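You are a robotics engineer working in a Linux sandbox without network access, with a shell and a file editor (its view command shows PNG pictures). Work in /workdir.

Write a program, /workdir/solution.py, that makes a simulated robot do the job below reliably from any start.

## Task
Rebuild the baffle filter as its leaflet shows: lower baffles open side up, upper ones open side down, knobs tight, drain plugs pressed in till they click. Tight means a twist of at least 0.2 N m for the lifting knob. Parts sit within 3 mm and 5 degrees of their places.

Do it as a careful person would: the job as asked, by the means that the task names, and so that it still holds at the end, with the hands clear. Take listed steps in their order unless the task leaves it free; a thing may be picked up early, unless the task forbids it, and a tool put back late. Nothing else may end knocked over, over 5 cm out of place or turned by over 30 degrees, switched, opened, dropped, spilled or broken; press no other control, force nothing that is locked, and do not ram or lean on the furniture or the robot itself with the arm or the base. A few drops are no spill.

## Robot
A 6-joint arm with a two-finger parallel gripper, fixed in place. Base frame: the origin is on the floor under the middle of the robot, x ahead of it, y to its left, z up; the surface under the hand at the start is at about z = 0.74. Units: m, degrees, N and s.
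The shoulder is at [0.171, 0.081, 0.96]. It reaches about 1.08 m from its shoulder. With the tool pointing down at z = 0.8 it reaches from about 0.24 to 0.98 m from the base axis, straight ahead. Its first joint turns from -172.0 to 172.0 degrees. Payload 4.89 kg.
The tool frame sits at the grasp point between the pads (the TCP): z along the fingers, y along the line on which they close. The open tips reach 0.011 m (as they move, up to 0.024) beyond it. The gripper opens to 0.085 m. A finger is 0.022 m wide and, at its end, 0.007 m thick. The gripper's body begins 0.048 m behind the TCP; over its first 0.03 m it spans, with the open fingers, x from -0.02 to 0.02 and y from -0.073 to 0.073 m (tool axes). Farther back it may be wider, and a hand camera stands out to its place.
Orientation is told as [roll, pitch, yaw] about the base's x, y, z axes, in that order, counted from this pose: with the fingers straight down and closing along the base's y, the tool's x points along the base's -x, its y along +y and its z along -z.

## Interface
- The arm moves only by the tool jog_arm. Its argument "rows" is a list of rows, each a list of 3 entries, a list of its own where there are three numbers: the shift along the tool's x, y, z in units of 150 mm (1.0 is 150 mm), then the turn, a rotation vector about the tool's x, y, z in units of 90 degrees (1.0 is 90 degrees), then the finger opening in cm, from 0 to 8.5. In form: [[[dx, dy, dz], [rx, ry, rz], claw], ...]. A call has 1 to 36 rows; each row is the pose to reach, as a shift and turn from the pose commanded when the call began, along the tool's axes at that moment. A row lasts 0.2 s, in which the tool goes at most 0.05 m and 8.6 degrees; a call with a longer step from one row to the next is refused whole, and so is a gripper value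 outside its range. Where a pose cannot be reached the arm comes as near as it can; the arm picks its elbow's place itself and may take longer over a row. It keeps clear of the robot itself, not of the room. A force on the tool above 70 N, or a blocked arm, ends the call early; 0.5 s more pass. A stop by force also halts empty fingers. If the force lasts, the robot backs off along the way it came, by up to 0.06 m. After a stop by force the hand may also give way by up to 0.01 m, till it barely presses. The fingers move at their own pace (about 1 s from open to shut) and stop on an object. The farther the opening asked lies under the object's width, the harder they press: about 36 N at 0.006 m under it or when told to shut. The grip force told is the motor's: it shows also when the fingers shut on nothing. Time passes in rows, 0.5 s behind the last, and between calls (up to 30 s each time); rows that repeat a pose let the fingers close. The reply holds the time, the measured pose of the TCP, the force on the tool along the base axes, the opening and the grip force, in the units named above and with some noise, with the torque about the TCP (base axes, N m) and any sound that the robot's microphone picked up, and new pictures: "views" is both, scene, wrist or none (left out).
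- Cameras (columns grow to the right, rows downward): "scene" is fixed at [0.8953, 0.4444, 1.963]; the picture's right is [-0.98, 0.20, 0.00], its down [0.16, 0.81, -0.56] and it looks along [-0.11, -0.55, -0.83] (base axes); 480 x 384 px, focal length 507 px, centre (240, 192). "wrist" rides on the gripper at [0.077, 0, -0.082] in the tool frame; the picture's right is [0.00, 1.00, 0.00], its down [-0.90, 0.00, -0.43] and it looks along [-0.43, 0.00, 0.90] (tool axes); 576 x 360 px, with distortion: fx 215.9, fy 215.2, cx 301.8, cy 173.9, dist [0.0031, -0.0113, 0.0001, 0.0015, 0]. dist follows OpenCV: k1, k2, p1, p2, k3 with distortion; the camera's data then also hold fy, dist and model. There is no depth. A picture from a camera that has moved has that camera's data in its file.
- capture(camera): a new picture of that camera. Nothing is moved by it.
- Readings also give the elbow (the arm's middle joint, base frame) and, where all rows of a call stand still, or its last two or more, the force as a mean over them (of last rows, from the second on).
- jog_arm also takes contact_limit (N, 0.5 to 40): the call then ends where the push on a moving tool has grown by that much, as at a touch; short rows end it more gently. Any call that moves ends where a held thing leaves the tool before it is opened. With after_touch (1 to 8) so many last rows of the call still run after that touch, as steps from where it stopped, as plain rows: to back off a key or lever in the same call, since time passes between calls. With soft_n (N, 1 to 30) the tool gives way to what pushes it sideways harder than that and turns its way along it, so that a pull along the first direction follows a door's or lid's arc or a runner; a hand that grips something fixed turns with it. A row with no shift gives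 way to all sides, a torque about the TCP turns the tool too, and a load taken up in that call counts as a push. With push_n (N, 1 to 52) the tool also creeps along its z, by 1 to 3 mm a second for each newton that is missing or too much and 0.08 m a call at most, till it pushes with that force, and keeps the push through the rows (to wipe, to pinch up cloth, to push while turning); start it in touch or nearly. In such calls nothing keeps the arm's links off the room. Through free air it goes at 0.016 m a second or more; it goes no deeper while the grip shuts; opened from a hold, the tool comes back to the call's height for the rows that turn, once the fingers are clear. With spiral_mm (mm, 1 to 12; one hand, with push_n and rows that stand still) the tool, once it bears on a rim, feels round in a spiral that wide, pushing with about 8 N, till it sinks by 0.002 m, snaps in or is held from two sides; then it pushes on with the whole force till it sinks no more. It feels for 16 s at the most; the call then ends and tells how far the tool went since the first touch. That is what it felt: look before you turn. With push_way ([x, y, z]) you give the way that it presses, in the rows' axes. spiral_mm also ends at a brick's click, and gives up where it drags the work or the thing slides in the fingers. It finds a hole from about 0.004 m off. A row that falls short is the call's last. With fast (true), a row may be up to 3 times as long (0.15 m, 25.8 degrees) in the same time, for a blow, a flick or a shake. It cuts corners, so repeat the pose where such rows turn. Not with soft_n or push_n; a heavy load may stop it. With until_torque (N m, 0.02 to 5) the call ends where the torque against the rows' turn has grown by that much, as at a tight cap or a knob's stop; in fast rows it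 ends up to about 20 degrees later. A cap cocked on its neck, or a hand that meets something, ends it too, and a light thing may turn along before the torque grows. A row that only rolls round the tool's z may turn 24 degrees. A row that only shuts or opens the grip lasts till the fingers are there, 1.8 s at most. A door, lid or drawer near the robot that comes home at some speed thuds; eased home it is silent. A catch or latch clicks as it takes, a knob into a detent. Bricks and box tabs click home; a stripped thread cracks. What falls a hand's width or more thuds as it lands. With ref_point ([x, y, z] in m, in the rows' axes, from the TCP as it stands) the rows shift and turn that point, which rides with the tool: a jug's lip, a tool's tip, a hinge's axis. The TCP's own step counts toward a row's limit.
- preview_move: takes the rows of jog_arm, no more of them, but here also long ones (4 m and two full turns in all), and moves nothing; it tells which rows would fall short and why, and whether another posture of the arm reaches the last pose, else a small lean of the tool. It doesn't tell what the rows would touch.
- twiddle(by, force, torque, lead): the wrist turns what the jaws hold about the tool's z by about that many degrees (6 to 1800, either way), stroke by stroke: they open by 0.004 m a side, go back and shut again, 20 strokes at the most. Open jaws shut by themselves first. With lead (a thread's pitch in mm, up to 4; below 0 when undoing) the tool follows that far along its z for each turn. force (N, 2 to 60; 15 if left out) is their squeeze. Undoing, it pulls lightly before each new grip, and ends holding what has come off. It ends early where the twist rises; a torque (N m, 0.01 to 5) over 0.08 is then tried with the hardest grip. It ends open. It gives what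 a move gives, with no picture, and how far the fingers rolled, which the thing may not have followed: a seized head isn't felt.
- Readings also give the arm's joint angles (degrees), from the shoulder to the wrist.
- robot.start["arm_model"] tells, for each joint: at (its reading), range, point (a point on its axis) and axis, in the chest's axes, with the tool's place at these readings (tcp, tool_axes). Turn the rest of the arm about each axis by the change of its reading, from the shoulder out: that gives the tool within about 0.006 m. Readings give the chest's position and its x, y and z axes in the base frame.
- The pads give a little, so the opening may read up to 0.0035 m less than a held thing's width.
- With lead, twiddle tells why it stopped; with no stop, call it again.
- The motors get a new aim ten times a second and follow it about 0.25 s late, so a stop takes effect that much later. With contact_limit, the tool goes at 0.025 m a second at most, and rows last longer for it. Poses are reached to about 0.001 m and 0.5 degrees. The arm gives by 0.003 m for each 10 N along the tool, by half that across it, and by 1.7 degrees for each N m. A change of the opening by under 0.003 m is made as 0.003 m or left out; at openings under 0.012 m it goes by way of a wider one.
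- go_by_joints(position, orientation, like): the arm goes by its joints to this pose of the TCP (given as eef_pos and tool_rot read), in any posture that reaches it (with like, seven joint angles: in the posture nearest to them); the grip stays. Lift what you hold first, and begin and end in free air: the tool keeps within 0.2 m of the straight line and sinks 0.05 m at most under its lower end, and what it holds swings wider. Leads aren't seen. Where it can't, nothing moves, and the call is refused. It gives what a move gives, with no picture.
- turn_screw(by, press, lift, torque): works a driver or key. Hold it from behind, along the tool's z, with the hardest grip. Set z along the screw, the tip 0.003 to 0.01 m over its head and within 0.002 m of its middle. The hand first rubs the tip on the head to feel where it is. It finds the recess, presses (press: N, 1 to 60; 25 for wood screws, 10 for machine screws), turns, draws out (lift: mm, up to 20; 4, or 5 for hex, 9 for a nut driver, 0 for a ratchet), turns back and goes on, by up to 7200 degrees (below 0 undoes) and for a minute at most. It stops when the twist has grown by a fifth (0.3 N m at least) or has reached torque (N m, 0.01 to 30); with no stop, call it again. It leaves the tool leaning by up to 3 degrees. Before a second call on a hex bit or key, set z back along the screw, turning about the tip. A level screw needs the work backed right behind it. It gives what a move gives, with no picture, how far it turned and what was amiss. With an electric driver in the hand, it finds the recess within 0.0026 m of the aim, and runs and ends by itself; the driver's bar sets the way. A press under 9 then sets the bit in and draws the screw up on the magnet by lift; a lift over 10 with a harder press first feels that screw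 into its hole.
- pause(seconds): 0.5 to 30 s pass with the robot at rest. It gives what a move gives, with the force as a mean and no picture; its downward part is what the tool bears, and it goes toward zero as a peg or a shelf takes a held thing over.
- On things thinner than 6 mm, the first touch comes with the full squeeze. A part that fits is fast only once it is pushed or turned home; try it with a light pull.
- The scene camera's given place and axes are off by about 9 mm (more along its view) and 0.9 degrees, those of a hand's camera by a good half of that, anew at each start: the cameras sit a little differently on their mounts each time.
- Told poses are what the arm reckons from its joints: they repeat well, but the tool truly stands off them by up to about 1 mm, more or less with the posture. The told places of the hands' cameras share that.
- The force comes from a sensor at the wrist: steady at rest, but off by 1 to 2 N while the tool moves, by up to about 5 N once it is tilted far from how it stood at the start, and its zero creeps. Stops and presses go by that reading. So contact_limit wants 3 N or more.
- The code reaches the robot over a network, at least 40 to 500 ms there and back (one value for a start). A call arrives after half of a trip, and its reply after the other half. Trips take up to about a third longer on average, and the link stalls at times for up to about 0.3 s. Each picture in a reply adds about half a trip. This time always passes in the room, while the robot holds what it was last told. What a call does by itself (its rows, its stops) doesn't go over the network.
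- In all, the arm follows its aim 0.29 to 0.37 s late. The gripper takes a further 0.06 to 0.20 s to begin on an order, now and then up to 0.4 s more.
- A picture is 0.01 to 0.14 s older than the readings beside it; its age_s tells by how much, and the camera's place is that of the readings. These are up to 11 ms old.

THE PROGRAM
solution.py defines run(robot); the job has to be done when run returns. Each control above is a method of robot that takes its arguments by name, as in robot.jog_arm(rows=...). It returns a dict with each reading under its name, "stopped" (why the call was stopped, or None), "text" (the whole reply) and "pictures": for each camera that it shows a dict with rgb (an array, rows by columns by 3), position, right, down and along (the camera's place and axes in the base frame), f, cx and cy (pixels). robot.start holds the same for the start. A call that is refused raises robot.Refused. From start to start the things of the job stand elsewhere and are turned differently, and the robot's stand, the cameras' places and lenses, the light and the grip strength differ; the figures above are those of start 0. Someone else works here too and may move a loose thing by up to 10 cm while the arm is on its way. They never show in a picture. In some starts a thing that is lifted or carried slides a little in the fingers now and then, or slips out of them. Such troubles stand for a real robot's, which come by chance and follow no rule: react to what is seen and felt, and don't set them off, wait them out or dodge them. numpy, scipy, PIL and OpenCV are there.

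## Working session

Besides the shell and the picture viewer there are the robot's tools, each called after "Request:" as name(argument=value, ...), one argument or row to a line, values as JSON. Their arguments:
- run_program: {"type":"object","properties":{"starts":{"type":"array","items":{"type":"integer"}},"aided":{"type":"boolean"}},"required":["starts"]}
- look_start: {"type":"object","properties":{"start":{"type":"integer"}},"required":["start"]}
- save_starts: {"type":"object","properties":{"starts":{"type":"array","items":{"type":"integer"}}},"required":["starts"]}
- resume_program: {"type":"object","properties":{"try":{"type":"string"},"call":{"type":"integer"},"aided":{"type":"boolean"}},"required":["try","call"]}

Start 0 reads:
time_s: 0.0
eef_pos: [0.4855, -0.3546, 1.0417]
tool_rot: [0.0, 0.0, 0.0]
force: [0.0, 0.0, 0.0]
torque: [0.0, 0.0, 0.0]
gripper_width: 0.0852
grip_force: 0.0
joint angles: [-53.8, 7.8, 0.0, 96.6, 104.4, 90.0, -53.8]
elbow: [0.1001, -0.0421, 1.381]
chest position: [-0.0001, 0.0, 0.96]
chest axes: [[1.0, 0.0, 0.0], [0.0, 1.0, 0.0], [0.0, 0.0, 1.0]]
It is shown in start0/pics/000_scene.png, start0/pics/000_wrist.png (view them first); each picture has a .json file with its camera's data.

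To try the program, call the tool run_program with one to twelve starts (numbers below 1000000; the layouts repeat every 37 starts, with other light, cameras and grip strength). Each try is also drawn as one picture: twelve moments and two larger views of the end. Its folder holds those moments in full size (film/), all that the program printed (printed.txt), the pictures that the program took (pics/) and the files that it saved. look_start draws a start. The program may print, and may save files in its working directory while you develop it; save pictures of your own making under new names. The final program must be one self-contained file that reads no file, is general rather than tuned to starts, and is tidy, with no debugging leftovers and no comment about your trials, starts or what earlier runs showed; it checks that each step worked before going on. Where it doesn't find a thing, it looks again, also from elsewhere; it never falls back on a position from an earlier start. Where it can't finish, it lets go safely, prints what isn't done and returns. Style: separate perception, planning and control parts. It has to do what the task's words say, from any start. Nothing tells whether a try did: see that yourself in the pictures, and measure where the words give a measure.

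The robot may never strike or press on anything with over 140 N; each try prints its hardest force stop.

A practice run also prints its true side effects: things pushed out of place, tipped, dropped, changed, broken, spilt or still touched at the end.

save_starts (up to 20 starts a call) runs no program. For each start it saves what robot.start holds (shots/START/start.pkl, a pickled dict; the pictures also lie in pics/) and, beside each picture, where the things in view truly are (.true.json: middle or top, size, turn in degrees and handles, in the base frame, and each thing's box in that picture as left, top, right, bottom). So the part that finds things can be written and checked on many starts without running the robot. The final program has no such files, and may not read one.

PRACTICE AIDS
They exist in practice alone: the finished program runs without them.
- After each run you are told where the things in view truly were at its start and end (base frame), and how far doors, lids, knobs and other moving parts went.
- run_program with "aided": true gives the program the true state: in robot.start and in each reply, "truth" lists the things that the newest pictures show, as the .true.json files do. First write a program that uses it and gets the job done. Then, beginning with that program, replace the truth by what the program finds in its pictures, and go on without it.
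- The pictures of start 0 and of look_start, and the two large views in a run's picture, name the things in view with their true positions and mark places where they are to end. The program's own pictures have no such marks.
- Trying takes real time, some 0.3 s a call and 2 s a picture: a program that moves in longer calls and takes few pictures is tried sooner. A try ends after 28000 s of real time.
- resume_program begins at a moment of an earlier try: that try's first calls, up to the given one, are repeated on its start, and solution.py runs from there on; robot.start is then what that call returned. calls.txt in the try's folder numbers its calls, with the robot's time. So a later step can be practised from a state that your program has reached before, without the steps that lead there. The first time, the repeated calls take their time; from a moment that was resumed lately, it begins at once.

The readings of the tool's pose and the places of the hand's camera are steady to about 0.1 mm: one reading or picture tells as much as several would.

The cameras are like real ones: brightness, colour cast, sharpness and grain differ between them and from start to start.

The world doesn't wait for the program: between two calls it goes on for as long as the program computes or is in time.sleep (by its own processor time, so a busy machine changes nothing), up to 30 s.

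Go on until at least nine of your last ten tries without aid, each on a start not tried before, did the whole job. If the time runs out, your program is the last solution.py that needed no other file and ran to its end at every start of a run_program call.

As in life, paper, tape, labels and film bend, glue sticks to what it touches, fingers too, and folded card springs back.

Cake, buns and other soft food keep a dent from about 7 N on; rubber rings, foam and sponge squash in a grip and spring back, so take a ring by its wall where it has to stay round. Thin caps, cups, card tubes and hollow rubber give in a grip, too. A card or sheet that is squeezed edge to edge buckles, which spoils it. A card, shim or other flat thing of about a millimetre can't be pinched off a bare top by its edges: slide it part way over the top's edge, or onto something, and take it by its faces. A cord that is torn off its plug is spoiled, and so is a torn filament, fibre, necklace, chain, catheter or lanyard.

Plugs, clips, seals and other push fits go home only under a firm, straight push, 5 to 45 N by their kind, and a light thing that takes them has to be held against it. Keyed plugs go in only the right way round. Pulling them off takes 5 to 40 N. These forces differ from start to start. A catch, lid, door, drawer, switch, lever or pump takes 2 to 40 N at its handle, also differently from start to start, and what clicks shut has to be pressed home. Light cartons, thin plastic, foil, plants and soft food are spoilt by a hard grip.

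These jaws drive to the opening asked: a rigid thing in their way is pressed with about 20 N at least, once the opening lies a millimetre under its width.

```bash
cd /workdir && ls -laR . | head -50 && cat start0/pics/*.json && nproc && free -g && python3 -c "import cv2, scipy, numpy; print(cv2.__version__, scipy.__version__, numpy.__version__)"
```

```text
.:
total 16
drwxr-xr-x  4 agent agent 4096 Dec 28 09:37 .
drwxr-xr-x 22 root  root  4096 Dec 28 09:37 ..
drwxr-xr-x  2 agent agent 4096 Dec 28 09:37 pics
drwxr-xr-x  3 agent agent 4096 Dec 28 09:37 start0

./pics:
total 8
drwxr-xr-x 2 agent agent 4096 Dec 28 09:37 .
drwxr-xr-x 4 agent agent 4096 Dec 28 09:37 ..

./start0:
total 12
drwxr-xr-x 3 agent agent 4096 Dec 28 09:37 .
drwxr-xr-x 4 agent agent 4096 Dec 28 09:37 ..
drwxr-xr-x 2 agent agent 4096 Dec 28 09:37 pics

./start0/pics:
total 656
drwxr-xr-x 2 agent agent   4096 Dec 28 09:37 .
drwxr-xr-x 3 agent agent   4096 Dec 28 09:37 ..
-rw-r--r-- 1 agent agent    197 Jan  1  1970 000_scene.json
-rw-r--r-- 1 agent agent 317017 Jan  1  1970 000_scene.png
-rw-r--r-- 1 agent agent    273 Jan  1  1970 000_wrist.json
-rw-r--r-- 1 agent agent 331998 Jan  1  1970 000_wrist.png
{"position": [0.8953, 0.4444, 1.963], "right": [-0.9806, 0.1959, 0.0], "down": [0.1627, 0.8145, -0.5569], "along": [-0.1091, -0.5461, -0.8306], "f": 506.7, "cx": 240.0, "cy": 192.0, "age_s": 0.025}{"position": [0.4074, -0.3555, 1.124], "right": [-0.0009, 1.0, 0.0003], "down": [0.9033, 0.0008, 0.4291], "along": [0.4291, 0.0007, -0.9033], "f": 215.9, "cx": 301.8, "cy": 173.9, "fy": 215.2, "dist": [0.0031, -0.0113, 0.0001, 0.0015, 0], "model": "radial", "age_s": 0.035}2
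               total        used        free      shared  buff/cache   available
Mem:               3           0           3           0           0           3
Swap:              0           0           0
4.12.0 1.16.1 2.3.5
```

View /workdir/start0/pics/000_scene.png

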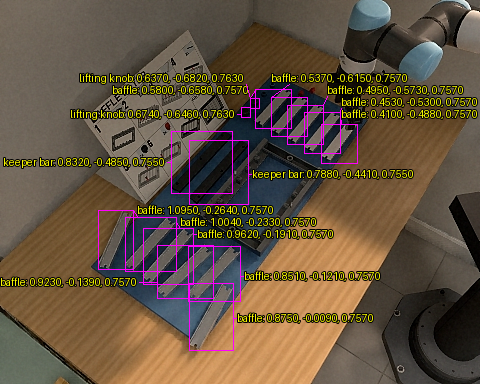

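View /workdir/start0/pics/000_wrist.png

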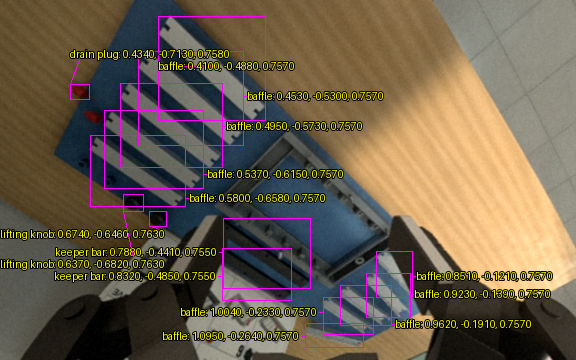

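Request:
save_starts(
  starts=[0,1,2,3,4,5,6,7,8,9,10,11,12,13,14,15,16,17,18,19],
)

```text
shots/0: start.pkl, pics/000_scene.true.json, pics/000_wrist.true.json
shots/1: start.pkl, pics/000_scene.true.json, pics/000_wrist.true.json
shots/2: start.pkl, pics/000_scene.true.json, pics/000_wrist.true.json
shots/3: start.pkl, pics/000_scene.true.json, pics/000_wrist.true.json
shots/4: start.pkl, pics/000_scene.true.json, pics/000_wrist.true.json
shots/5: start.pkl, pics/000_scene.true.json, pics/000_wrist.true.json
shots/6: start.pkl, pics/000_scene.true.json, pics/000_wrist.true.json
shots/7: start.pkl, pics/000_scene.true.json, pics/000_wrist.true.json
shots/8: start.pkl, pics/000_scene.true.json, pics/000_wrist.true.json
shots/9: start.pkl, pics/000_scene.true.json, pics/000_wrist.true.json
shots/10: start.pkl, pics/000_scene.true.json, pics/000_wrist.true.json
shots/11: start.pkl, pics/000_scene.true.json, pics/000_wrist.true.json
shots/12: start.pkl, pics/000_scene.true.json, pics/000_wrist.true.json
shots/13: start.pkl, pics/000_scene.true.json, pics/000_wrist.true.json
shots/14: start.pkl, pics/000_scene.true.json, pics/000_wrist.true.json
shots/15: start.pkl, pics/000_scene.true.json, pics/000_wrist.true.json
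shots/16: start.pkl, pics/000_scene.true.json, pics/000_wrist.true.json
shots/17: start.pkl, pics/000_scene.true.json, pics/000_wrist.true.json
shots/18: start.pkl, pics/000_scene.true.json, pics/000_wrist.true.json
shots/19: start.pkl, pics/000_scene.true.json, pics/000_wrist.true.json
```

```bash
cd /workdir && ls -la shots/0 shots/0/pics && cat shots/0/pics/000_scene.true.json && echo && cat shots/0/pics/000_wrist.true.json && python3 -c "
import pickle
d=pickle.load(open('shots/0/start.pkl','rb'))
for k,v in d.items():
    if k!='pictures': print(k,':',v)
for k,v in d['pictures'].items():
    print(k,{a:(b if a!='rgb' else b.shape) for a,b in v.items()})
"
```

```text
shots/0:
total 1164
drwxr-xr-x  3 agent agent    4096 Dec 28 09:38 .
drwxr-xr-x 22 agent agent    4096 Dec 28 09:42 ..
drwxr-xr-x  2 agent agent    4096 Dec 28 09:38 pics
-rw-r--r--  1 agent agent 1177818 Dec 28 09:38 start.pkl

shots/0/pics:
total 656
drwxr-xr-x 2 agent agent   4096 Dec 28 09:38 .
drwxr-xr-x 3 agent agent   4096 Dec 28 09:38 ..
-rw-r--r-- 1 agent agent    197 Jan  1  1970 000_scene.json
-rw-r--r-- 1 agent agent 313611 Jan  1  1970 000_scene.png
-rw-r--r-- 1 agent agent   2693 Jan  1  1970 000_scene.true.json
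-rw-r--r-- 1 agent agent    273 Jan  1  1970 000_wrist.json
-rw-r--r-- 1 agent agent 328892 Jan  1  1970 000_wrist.png
-rw-r--r-- 1 agent agent   2689 Jan  1  1970 000_wrist.true.json
{"time_s": 0.0, "things": [{"name": "baffle", "centre": [0.875, -0.009, 0.757], "size": [0.03, 0.17, 0.014], "yaw": 143.0, "tilt": 0, "foot_top_z": [0.75, 0.764], "box": [189, 283, 233, 350]}, {"name": "baffle", "centre": [0.851, -0.121, 0.757], "size": [0.03, 0.17, 0.014], "yaw": 130.0, "tilt": 0, "foot_top_z": [0.75, 0.764], "box": [188, 246, 240, 301]}, {"name": "baffle", "centre": [0.923, -0.139, 0.757], "size": [0.03, 0.17, 0.014], "yaw": 128.0, "tilt": 0, "foot_top_z": [0.75, 0.764], "box": [157, 245, 213, 298]}, {"name": "baffle", "centre": [0.962, -0.191, 0.757], "size": [0.03, 0.17, 0.014], "yaw": -45.0, "tilt": 0, "foot_top_z": [0.75, 0.764], "box": [143, 228, 193, 284]}, {"name": "baffle", "centre": [1.004, -0.233, 0.757], "size": [0.03, 0.17, 0.014], "yaw": -45.0, "tilt": 0, "foot_top_z": [0.75, 0.764], "box": [125, 217, 176, 271]}, {"name": "baffle", "centre": [1.095, -0.264, 0.757], "size": [0.03, 0.17, 0.014], "yaw": -24.0, "tilt": 0, "foot_top_z": [0.75, 0.764], "box": [98, 210, 133, 269]}, {"name": "baffle", "centre": [0.41, -0.488, 0.757], "size": [0.03, 0.17, 0.014], "yaw": 135.0, "tilt": 180, "foot_top_z": [0.75, 0.764], "box": [321, 124, 357, 163]}, {"name": "baffle", "centre": [0.453, -0.53, 0.757], "size": [0.03, 0.17, 0.014], "yaw": 135.0, "tilt": 180, "foot_top_z": [0.75, 0.764], "box": [304, 112, 340, 153]}, {"name": "baffle", "centre": [0.495, -0.573, 0.757], "size": [0.03, 0.17, 0.014], "yaw": 135.0, "tilt": 180, "foot_top_z": [0.75, 0.764], "box": [287, 105, 323, 144]}, {"name": "baffle", "centre": [0.537, -0.615, 0.757], "size": [0.03, 0.17, 0.014], "yaw": 135.0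, "tilt": 180, "foot_top_z": [0.75, 0.764], "box": [271, 97, 307, 136]}, {"name": "baffle", "centre": [0.58, -0.658, 0.757], "size": [0.03, 0.17, 0.014], "yaw": 135.0, "tilt": 180, "foot_top_z": [0.75, 0.764], "box": [255, 89, 291, 128]}, {"name": "keeper bar", "centre": [0.788, -0.441, 0.755], "size": [0.256, 0.03, 0.011], "yaw": -135.0, "tilt": 0, "foot_top_z": [0.75, 0.761], "box": [189, 140, 248, 204]}, {"name": "keeper bar", "centre": [0.832, -0.485, 0.755], "size": [0.256, 0.03, 0.011], "yaw": 45.0, "tilt": 0, "foot_top_z": [0.75, 0.761], "box": [171, 131, 232, 193]}, {"name": "lifting knob", "centre": [0.674, -0.646, 0.763], "size": [0.028, 0.027, 0.027], "yaw": -135.0, "tilt": 0, "foot_top_z": [0.75, 0.777], "box": [241, 107, 250, 117]}, {"name": "lifting knob", "centre": [0.637, -0.682, 0.763], "size": [0.028, 0.027, 0.027], "yaw": -135.0, "tilt": 0, "foot_top_z": [0.75, 0.777], "box": [250, 98, 259, 108]}, {"name": "drain plug", "centre": [0.434, -0.713, 0.758], "size": [0.016, 0.016, 0.022], "yaw": 143.0, "tilt": 88, "foot_top_z": [0.747, 0.768]}]}
{"time_s": 0.0, "things": [{"name": "baffle", "centre": [0.875, -0.009, 0.757], "size": [0.03, 0.17, 0.014], "yaw": 143.0, "tilt": 0, "foot_top_z": [0.75, 0.764]}, {"name": "baffle", "centre": [0.851, -0.121, 0.757], "size": [0.03, 0.17, 0.014], "yaw": 130.0, "tilt": 0, "foot_top_z": [0.75, 0.764], "box": [376, 251, 412, 297]}, {"name": "baffle", "centre": [0.923, -0.139, 0.757], "size": [0.03, 0.17, 0.014], "yaw": 128.0, "tilt": 0, "foot_top_z": [0.75, 0.764], "box": [366, 273, 410, 317]}, {"name": "baffle", "centre": [0.962, -0.191, 0.757], "size": [0.03, 0.17, 0.014], "yaw": -45.0, "tilt": 0, "foot_top_z": [0.75, 0.764], "box": [340, 285, 391, 325]}, {"name": "baffle", "centre": [1.004, -0.233, 0.757], "size": [0.03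, 0.17, 0.014], "yaw": -45.0, "tilt": 0, "foot_top_z": [0.75, 0.764], "box": [323, 297, 373, 334]}, {"name": "baffle", "centre": [1.095, -0.264, 0.757], "size": [0.03, 0.17, 0.014], "yaw": -24.0, "tilt": 0, "foot_top_z": [0.75, 0.764], "box": [305, 323, 363, 347]}, {"name": "baffle", "centre": [0.41, -0.488, 0.757], "size": [0.03, 0.17, 0.014], "yaw": 135.0, "tilt": 180, "foot_top_z": [0.75, 0.764], "box": [158, 16, 265, 120]}, {"name": "baffle", "centre": [0.453, -0.53, 0.757], "size": [0.03, 0.17, 0.014], "yaw": 135.0, "tilt": 180, "foot_top_z": [0.75, 0.764], "box": [138, 51, 243, 145]}, {"name": "baffle", "centre": [0.495, -0.573, 0.757], "size": [0.03, 0.17, 0.014], "yaw": 135.0, "tilt": 180, "foot_top_z": [0.75, 0.764], "box": [120, 83, 222, 167]}, {"name": "baffle", "centre": [0.537, -0.615, 0.757], "size": [0.03, 0.17, 0.014], "yaw": 135.0, "tilt": 180, "foot_top_z": [0.75, 0.764], "box": [104, 110, 203, 188]}, {"name": "baffle", "centre": [0.58, -0.658, 0.757], "size": [0.03, 0.17, 0.014], "yaw": 135.0, "tilt": 180, "foot_top_z": [0.75, 0.764], "box": [90, 135, 185, 206]}, {"name": "keeper bar", "centre": [0.788, -0.441, 0.755], "size": [0.256, 0.03, 0.011], "yaw": -135.0, "tilt": 0, "foot_top_z": [0.75, 0.761], "box": [223, 218, 310, 288]}, {"name": "keeper bar", "centre": [0.832, -0.485, 0.755], "size": [0.256, 0.03, 0.011], "yaw": 45.0, "tilt": 0, "foot_top_z": [0.75, 0.761], "box": [222, 248, 291, 300]}, {"name": "lifting knob", "centre": [0.674, -0.646, 0.763], "size": [0.028, 0.027, 0.027], "yaw": -135.0, "tilt": 0, "foot_top_z": [0.75, 0.777], "box": [149, 211, 166, 226]}, {"name": "lifting knob", "centre": [0.637, -0.682, 0.763], "size": [0.028, 0.027, 0.027], "yaw": -135.0, "tilt": 0, "foot_top_z": [0.75, 0.777], "box": [123, 194, 143, 211]}, {"name": "drain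 plug", "centre": [0.434, -0.713, 0.758], "size": [0.016, 0.016, 0.022], "yaw": 143.0, "tilt": 88, "foot_top_z": [0.747, 0.768], "box": [70, 84, 89, 99]}]}stopped : None
text : time_s: 0.0
eef_pos: [0.4855, -0.3546, 1.0417]
tool_rot: [0.0, 0.0, 0.0]
force: [0.0, 0.0, 0.0]
torque: [0.0, 0.0, 0.0]
gripper_width: 0.0852
grip_force: 0.0
joint angles: [-53.8, 7.8, 0.0, 96.6, 104.4, 90.0, -53.8]
elbow: [0.1001, -0.0421, 1.381]
chest position: [-0.0001, 0.0, 0.96]
chest axes: [[1.0, 0.0, 0.0], [0.0, 1.0, 0.0], [0.0, 0.0, 1.0]]
time_s : 0.0
eef_pos : [0.4855, -0.3546, 1.0417]
tool_rot : [0.0, 0.0, 0.0]
force : [0.0, 0.0, 0.0]
torque : [0.0, 0.0, 0.0]
gripper_width : 0.0852
grip_force : 0.0
joint angles : [-53.8, 7.8, 0.0, 96.6, 104.4, 90.0, -53.8]
elbow : [0.1001, -0.0421, 1.381]
chest position : [-0.0001, 0.0, 0.96]
chest axes : [[1.0, 0.0, 0.0], [0.0, 1.0, 0.0], [0.0, 0.0, 1.0]]
arm_model : {'at': [-53.82, 7.8, 0.0, 96.57, 104.38, 90.01, -53.84], 'range': [[-170.0, 170.0], [-95.0, 112.0], [0.0, 0.0], [2.0, 164.0], [-66.0, 273.0], [-170.0, 170.0], [-175.0, 175.0]], 'point': [[0.06, 0.0, 0.0], [0.1714, 0.0815, 0.0], [0.1714, 0.0815, 0.0], [0.0997, -0.0424, 0.4211], [0.3239, -0.3489, 0.3237], [0.4264, -0.2739, 0.3237], [0.4854, -0.3547, 0.2238]], 'axis': [[0.0, 0.0, 1.0], [0.8071, 0.5904, 0.0], [0.0, 0.0, 0.0], [0.8071, 0.5904, 0.0], [-0.8071, -0.5904, 0.0], [-0.5904, 0.8071, -0.0002], [0.0, -0.0002, -1.0]], 'slides': [False, False, False, False, False, False, False], 'tcp': [0.4854, -0.3547, 0.0817], 'tool_axes': [[-1.0, -0.0003, 0.0], [-0.0003, 1.0, -0.0002], [0.0, -0.0002, -1.0]]}
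scene {'position': array([0.8953, 0.4444, 1.963 ]), 'right': array([-0.9806,  0.1959,  0.    ]), 'down': array([ 0.1627,  0.8145, -0.5569]), 'along': array([-0.1091, -0.5461, -0.8306]), 'f': 506.7, 'cx': 240.0, 'cy': 192.0, 'age_s': 0.025, 'rgb': (384, 480, 3)}
wrist {'position': array([ 0.4074, -0.3555,  1.124 ]), 'right': array([-9.e-04,  1.e+00,  3.e-04]), 'down': array([9.033e-01, 8.000e-04, 4.291e-01]), 'along': array([ 4.291e-01,  7.000e-04, -9.033e-01]), 'f': 215.9, 'cx': 301.8, 'cy': 173.9, 'fy': 215.2, 'dist': array([ 0.0031, -0.0113,  0.0001,  0.0015,  0.    ]), 'model': 'radial', 'age_s': 0.035, 'rgb': (360, 576, 3)}
```

```bash
cd /workdir && mkdir -p v && python3 -c "
import cv2, numpy as np
a=cv2.imread('shots/0/pics/000_scene.png'); cv2.imwrite('v/a.png',cv2.resize(a,None,fx=3,fy=3,interpolation=cv2.INTER_CUBIC))
a=cv2.imread('shots/0/pics/000_wrist.png'); cv2.imwrite('v/b.png',cv2.resize(a,None,fx=3,fy=3,interpolation=cv2.INTER_CUBIC))
ims=[cv2.imread(f'shots/{i}/pics/000_scene.png') for i in range(20)]
cv2.imwrite('v/c.png',np.vstack([np.hstack(ims[r*4:r*4+4]) for r in range(0,3)]))
cv2.imwrite('v/d.png',np.vstack([np.hstack(ims[r*4:r*4+4]) for r in range(3,5)]))
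"
```

```text
(no output)
```

View /workdir/v/a.png

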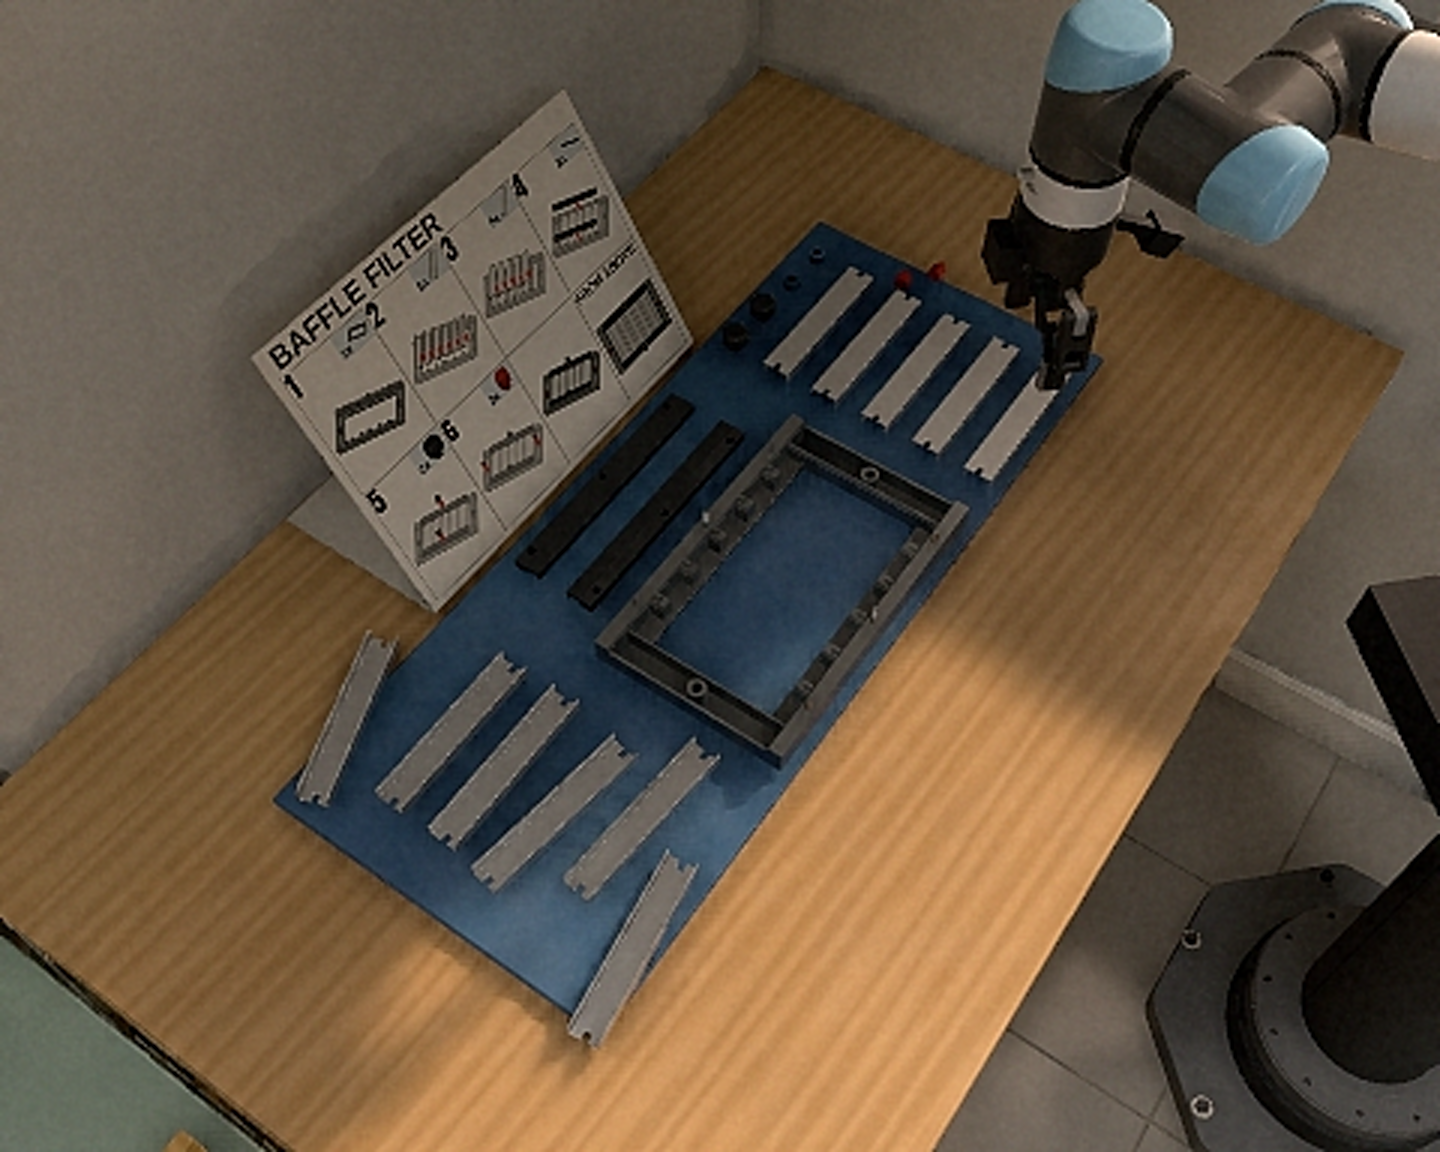

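View /workdir/v/b.png

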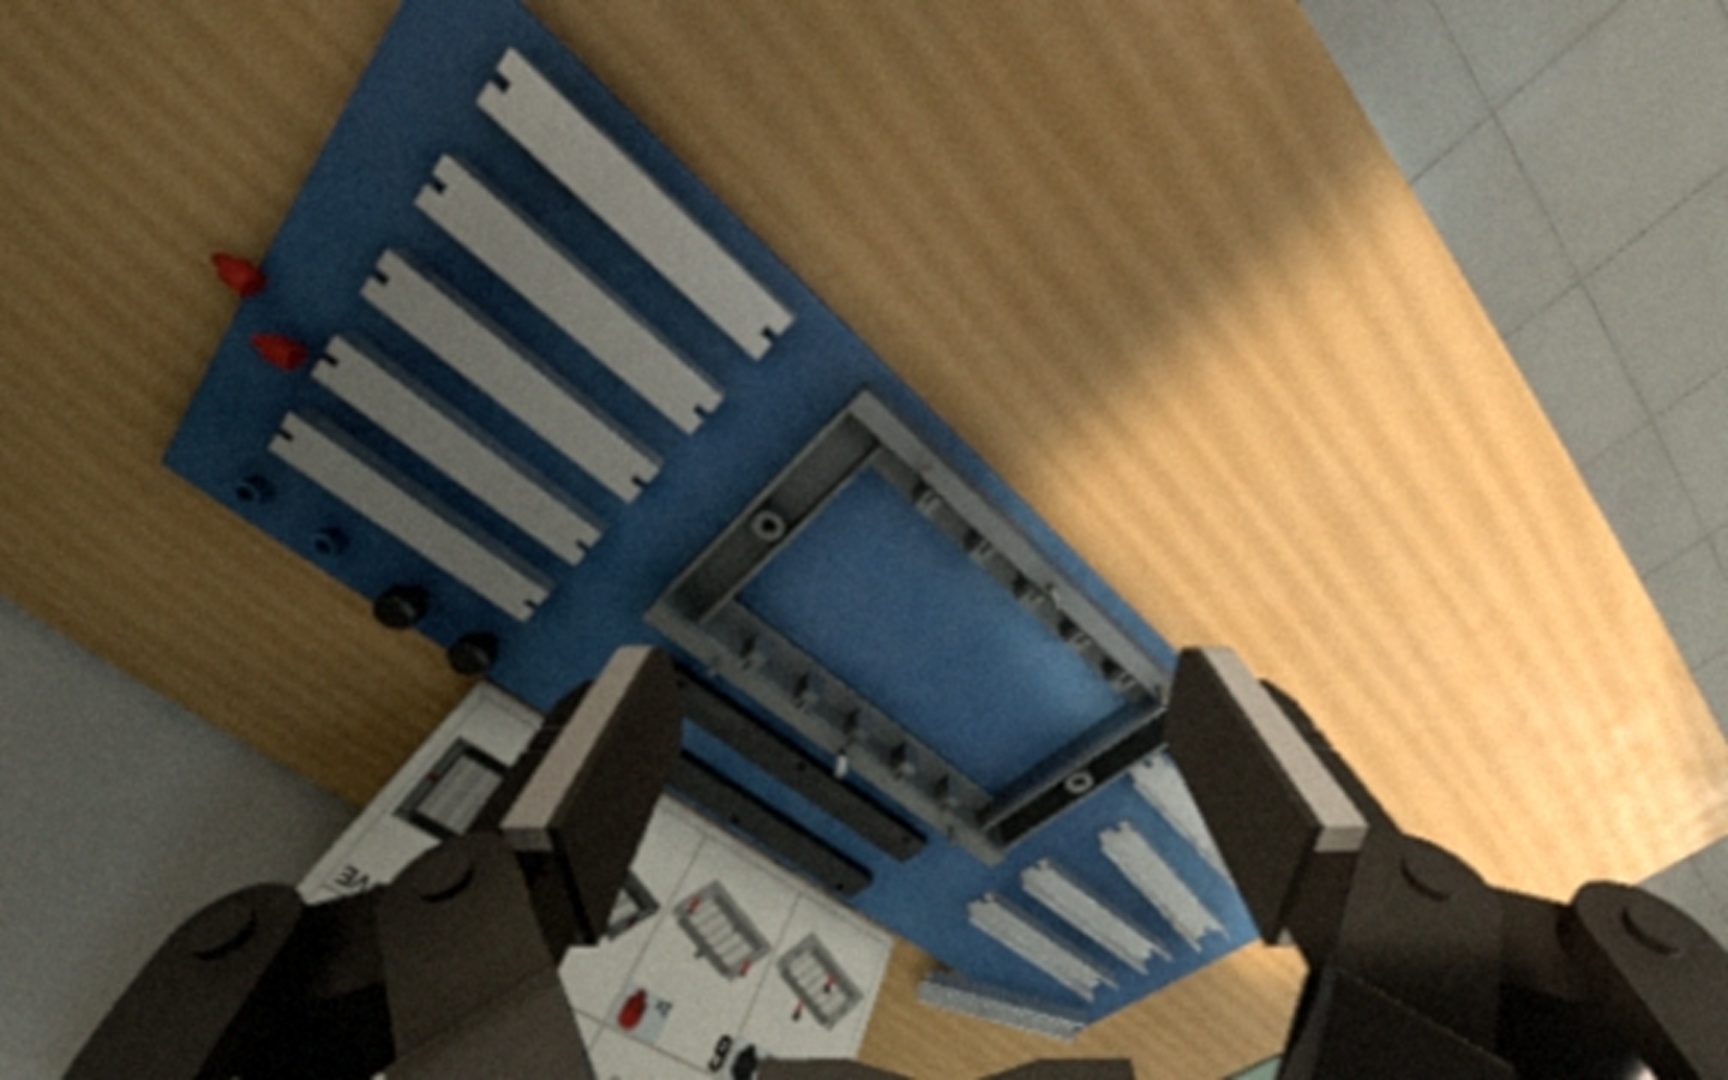

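View /workdir/v/c.png

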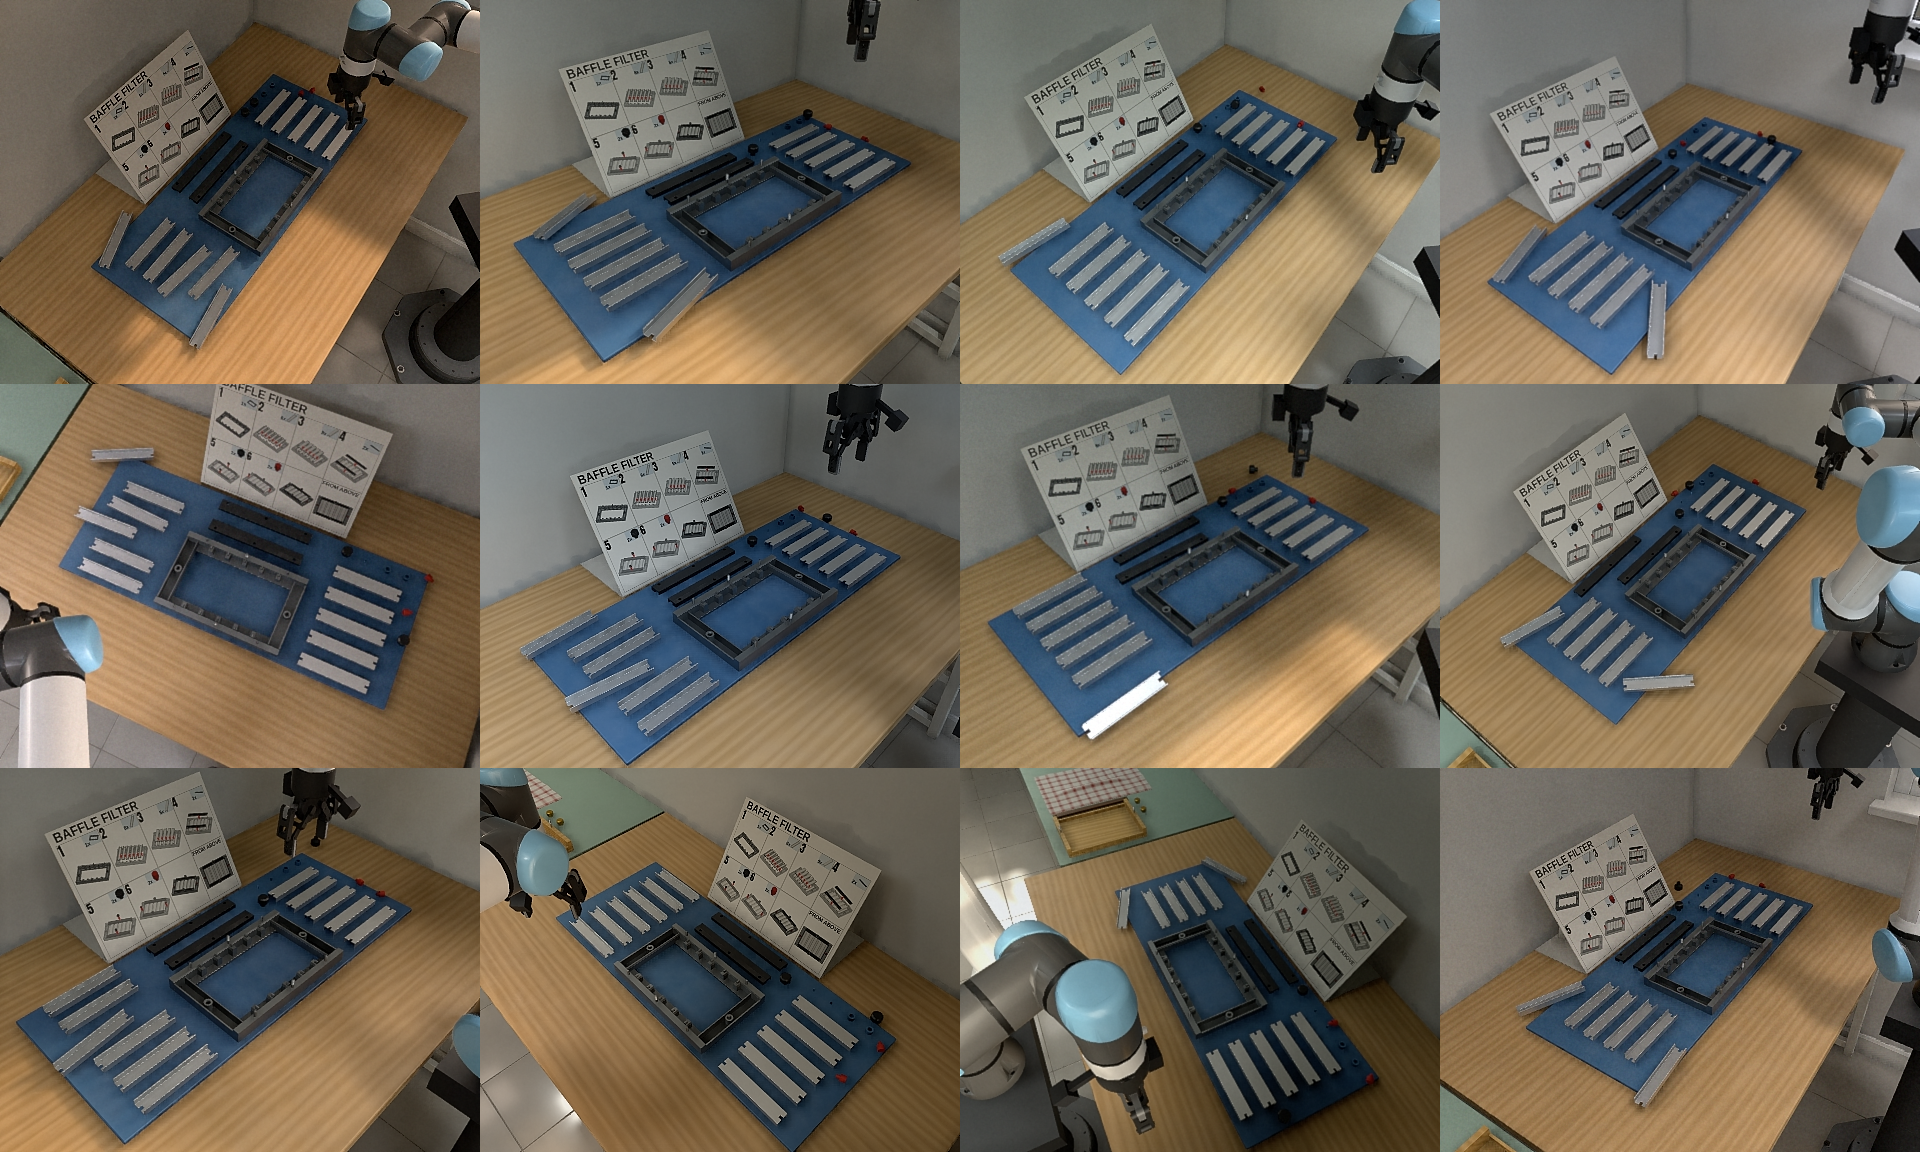

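Request:
save_starts(
  starts=[20,21,22,23,24,25,26,27,28,29,30,31,32,33,34,35,36],
)

```text
shots/20: start.pkl, pics/000_scene.true.json, pics/000_wrist.true.json
shots/21: start.pkl, pics/000_scene.true.json, pics/000_wrist.true.json
shots/22: start.pkl, pics/000_scene.true.json, pics/000_wrist.true.json
shots/23: start.pkl, pics/000_scene.true.json, pics/000_wrist.true.json
shots/24: start.pkl, pics/000_scene.true.json, pics/000_wrist.true.json
shots/25: start.pkl, pics/000_scene.true.json, pics/000_wrist.true.json
shots/26: start.pkl, pics/000_scene.true.json, pics/000_wrist.true.json
shots/27: start.pkl, pics/000_scene.true.json, pics/000_wrist.true.json
shots/28: start.pkl, pics/000_scene.true.json, pics/000_wrist.true.json
shots/29: start.pkl, pics/000_scene.true.json, pics/000_wrist.true.json
shots/30: start.pkl, pics/000_scene.true.json, pics/000_wrist.true.json
shots/31: start.pkl, pics/000_scene.true.json, pics/000_wrist.true.json
shots/32: start.pkl, pics/000_scene.true.json, pics/000_wrist.true.json
shots/33: start.pkl, pics/000_scene.true.json, pics/000_wrist.true.json
shots/34: start.pkl, pics/000_scene.true.json, pics/000_wrist.true.json
shots/35: start.pkl, pics/000_scene.true.json, pics/000_wrist.true.json
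shots/36: start.pkl, pics/000_scene.true.json, pics/000_wrist.true.json
```

Request:
look_start(
  start=9,
)

```text
time_s: 0.0
eef_pos: [0.5556, -0.1006, 1.0562]
tool_rot: [0.0, 0.1, -0.1]
force: [0.0, 0.0, 0.0]
torque: [0.0, 0.0, 0.0]
gripper_width: 0.0851
grip_force: 0.1
joint angles: [-26.8, 0.8, 0.0, 102.0, 102.7, 90.0, -26.7]
elbow: [0.0683, 0.004, 1.3848]
chest position: [-0.0, -0.0, 0.96]
chest axes: [[1.0, 0.0, 0.0], [0.0, 1.0, 0.0], [0.0, 0.0, 1.0]]
pictures: runs/003_start9/pics/000_scene.png, runs/003_start9/pics/000_wrist.png
```

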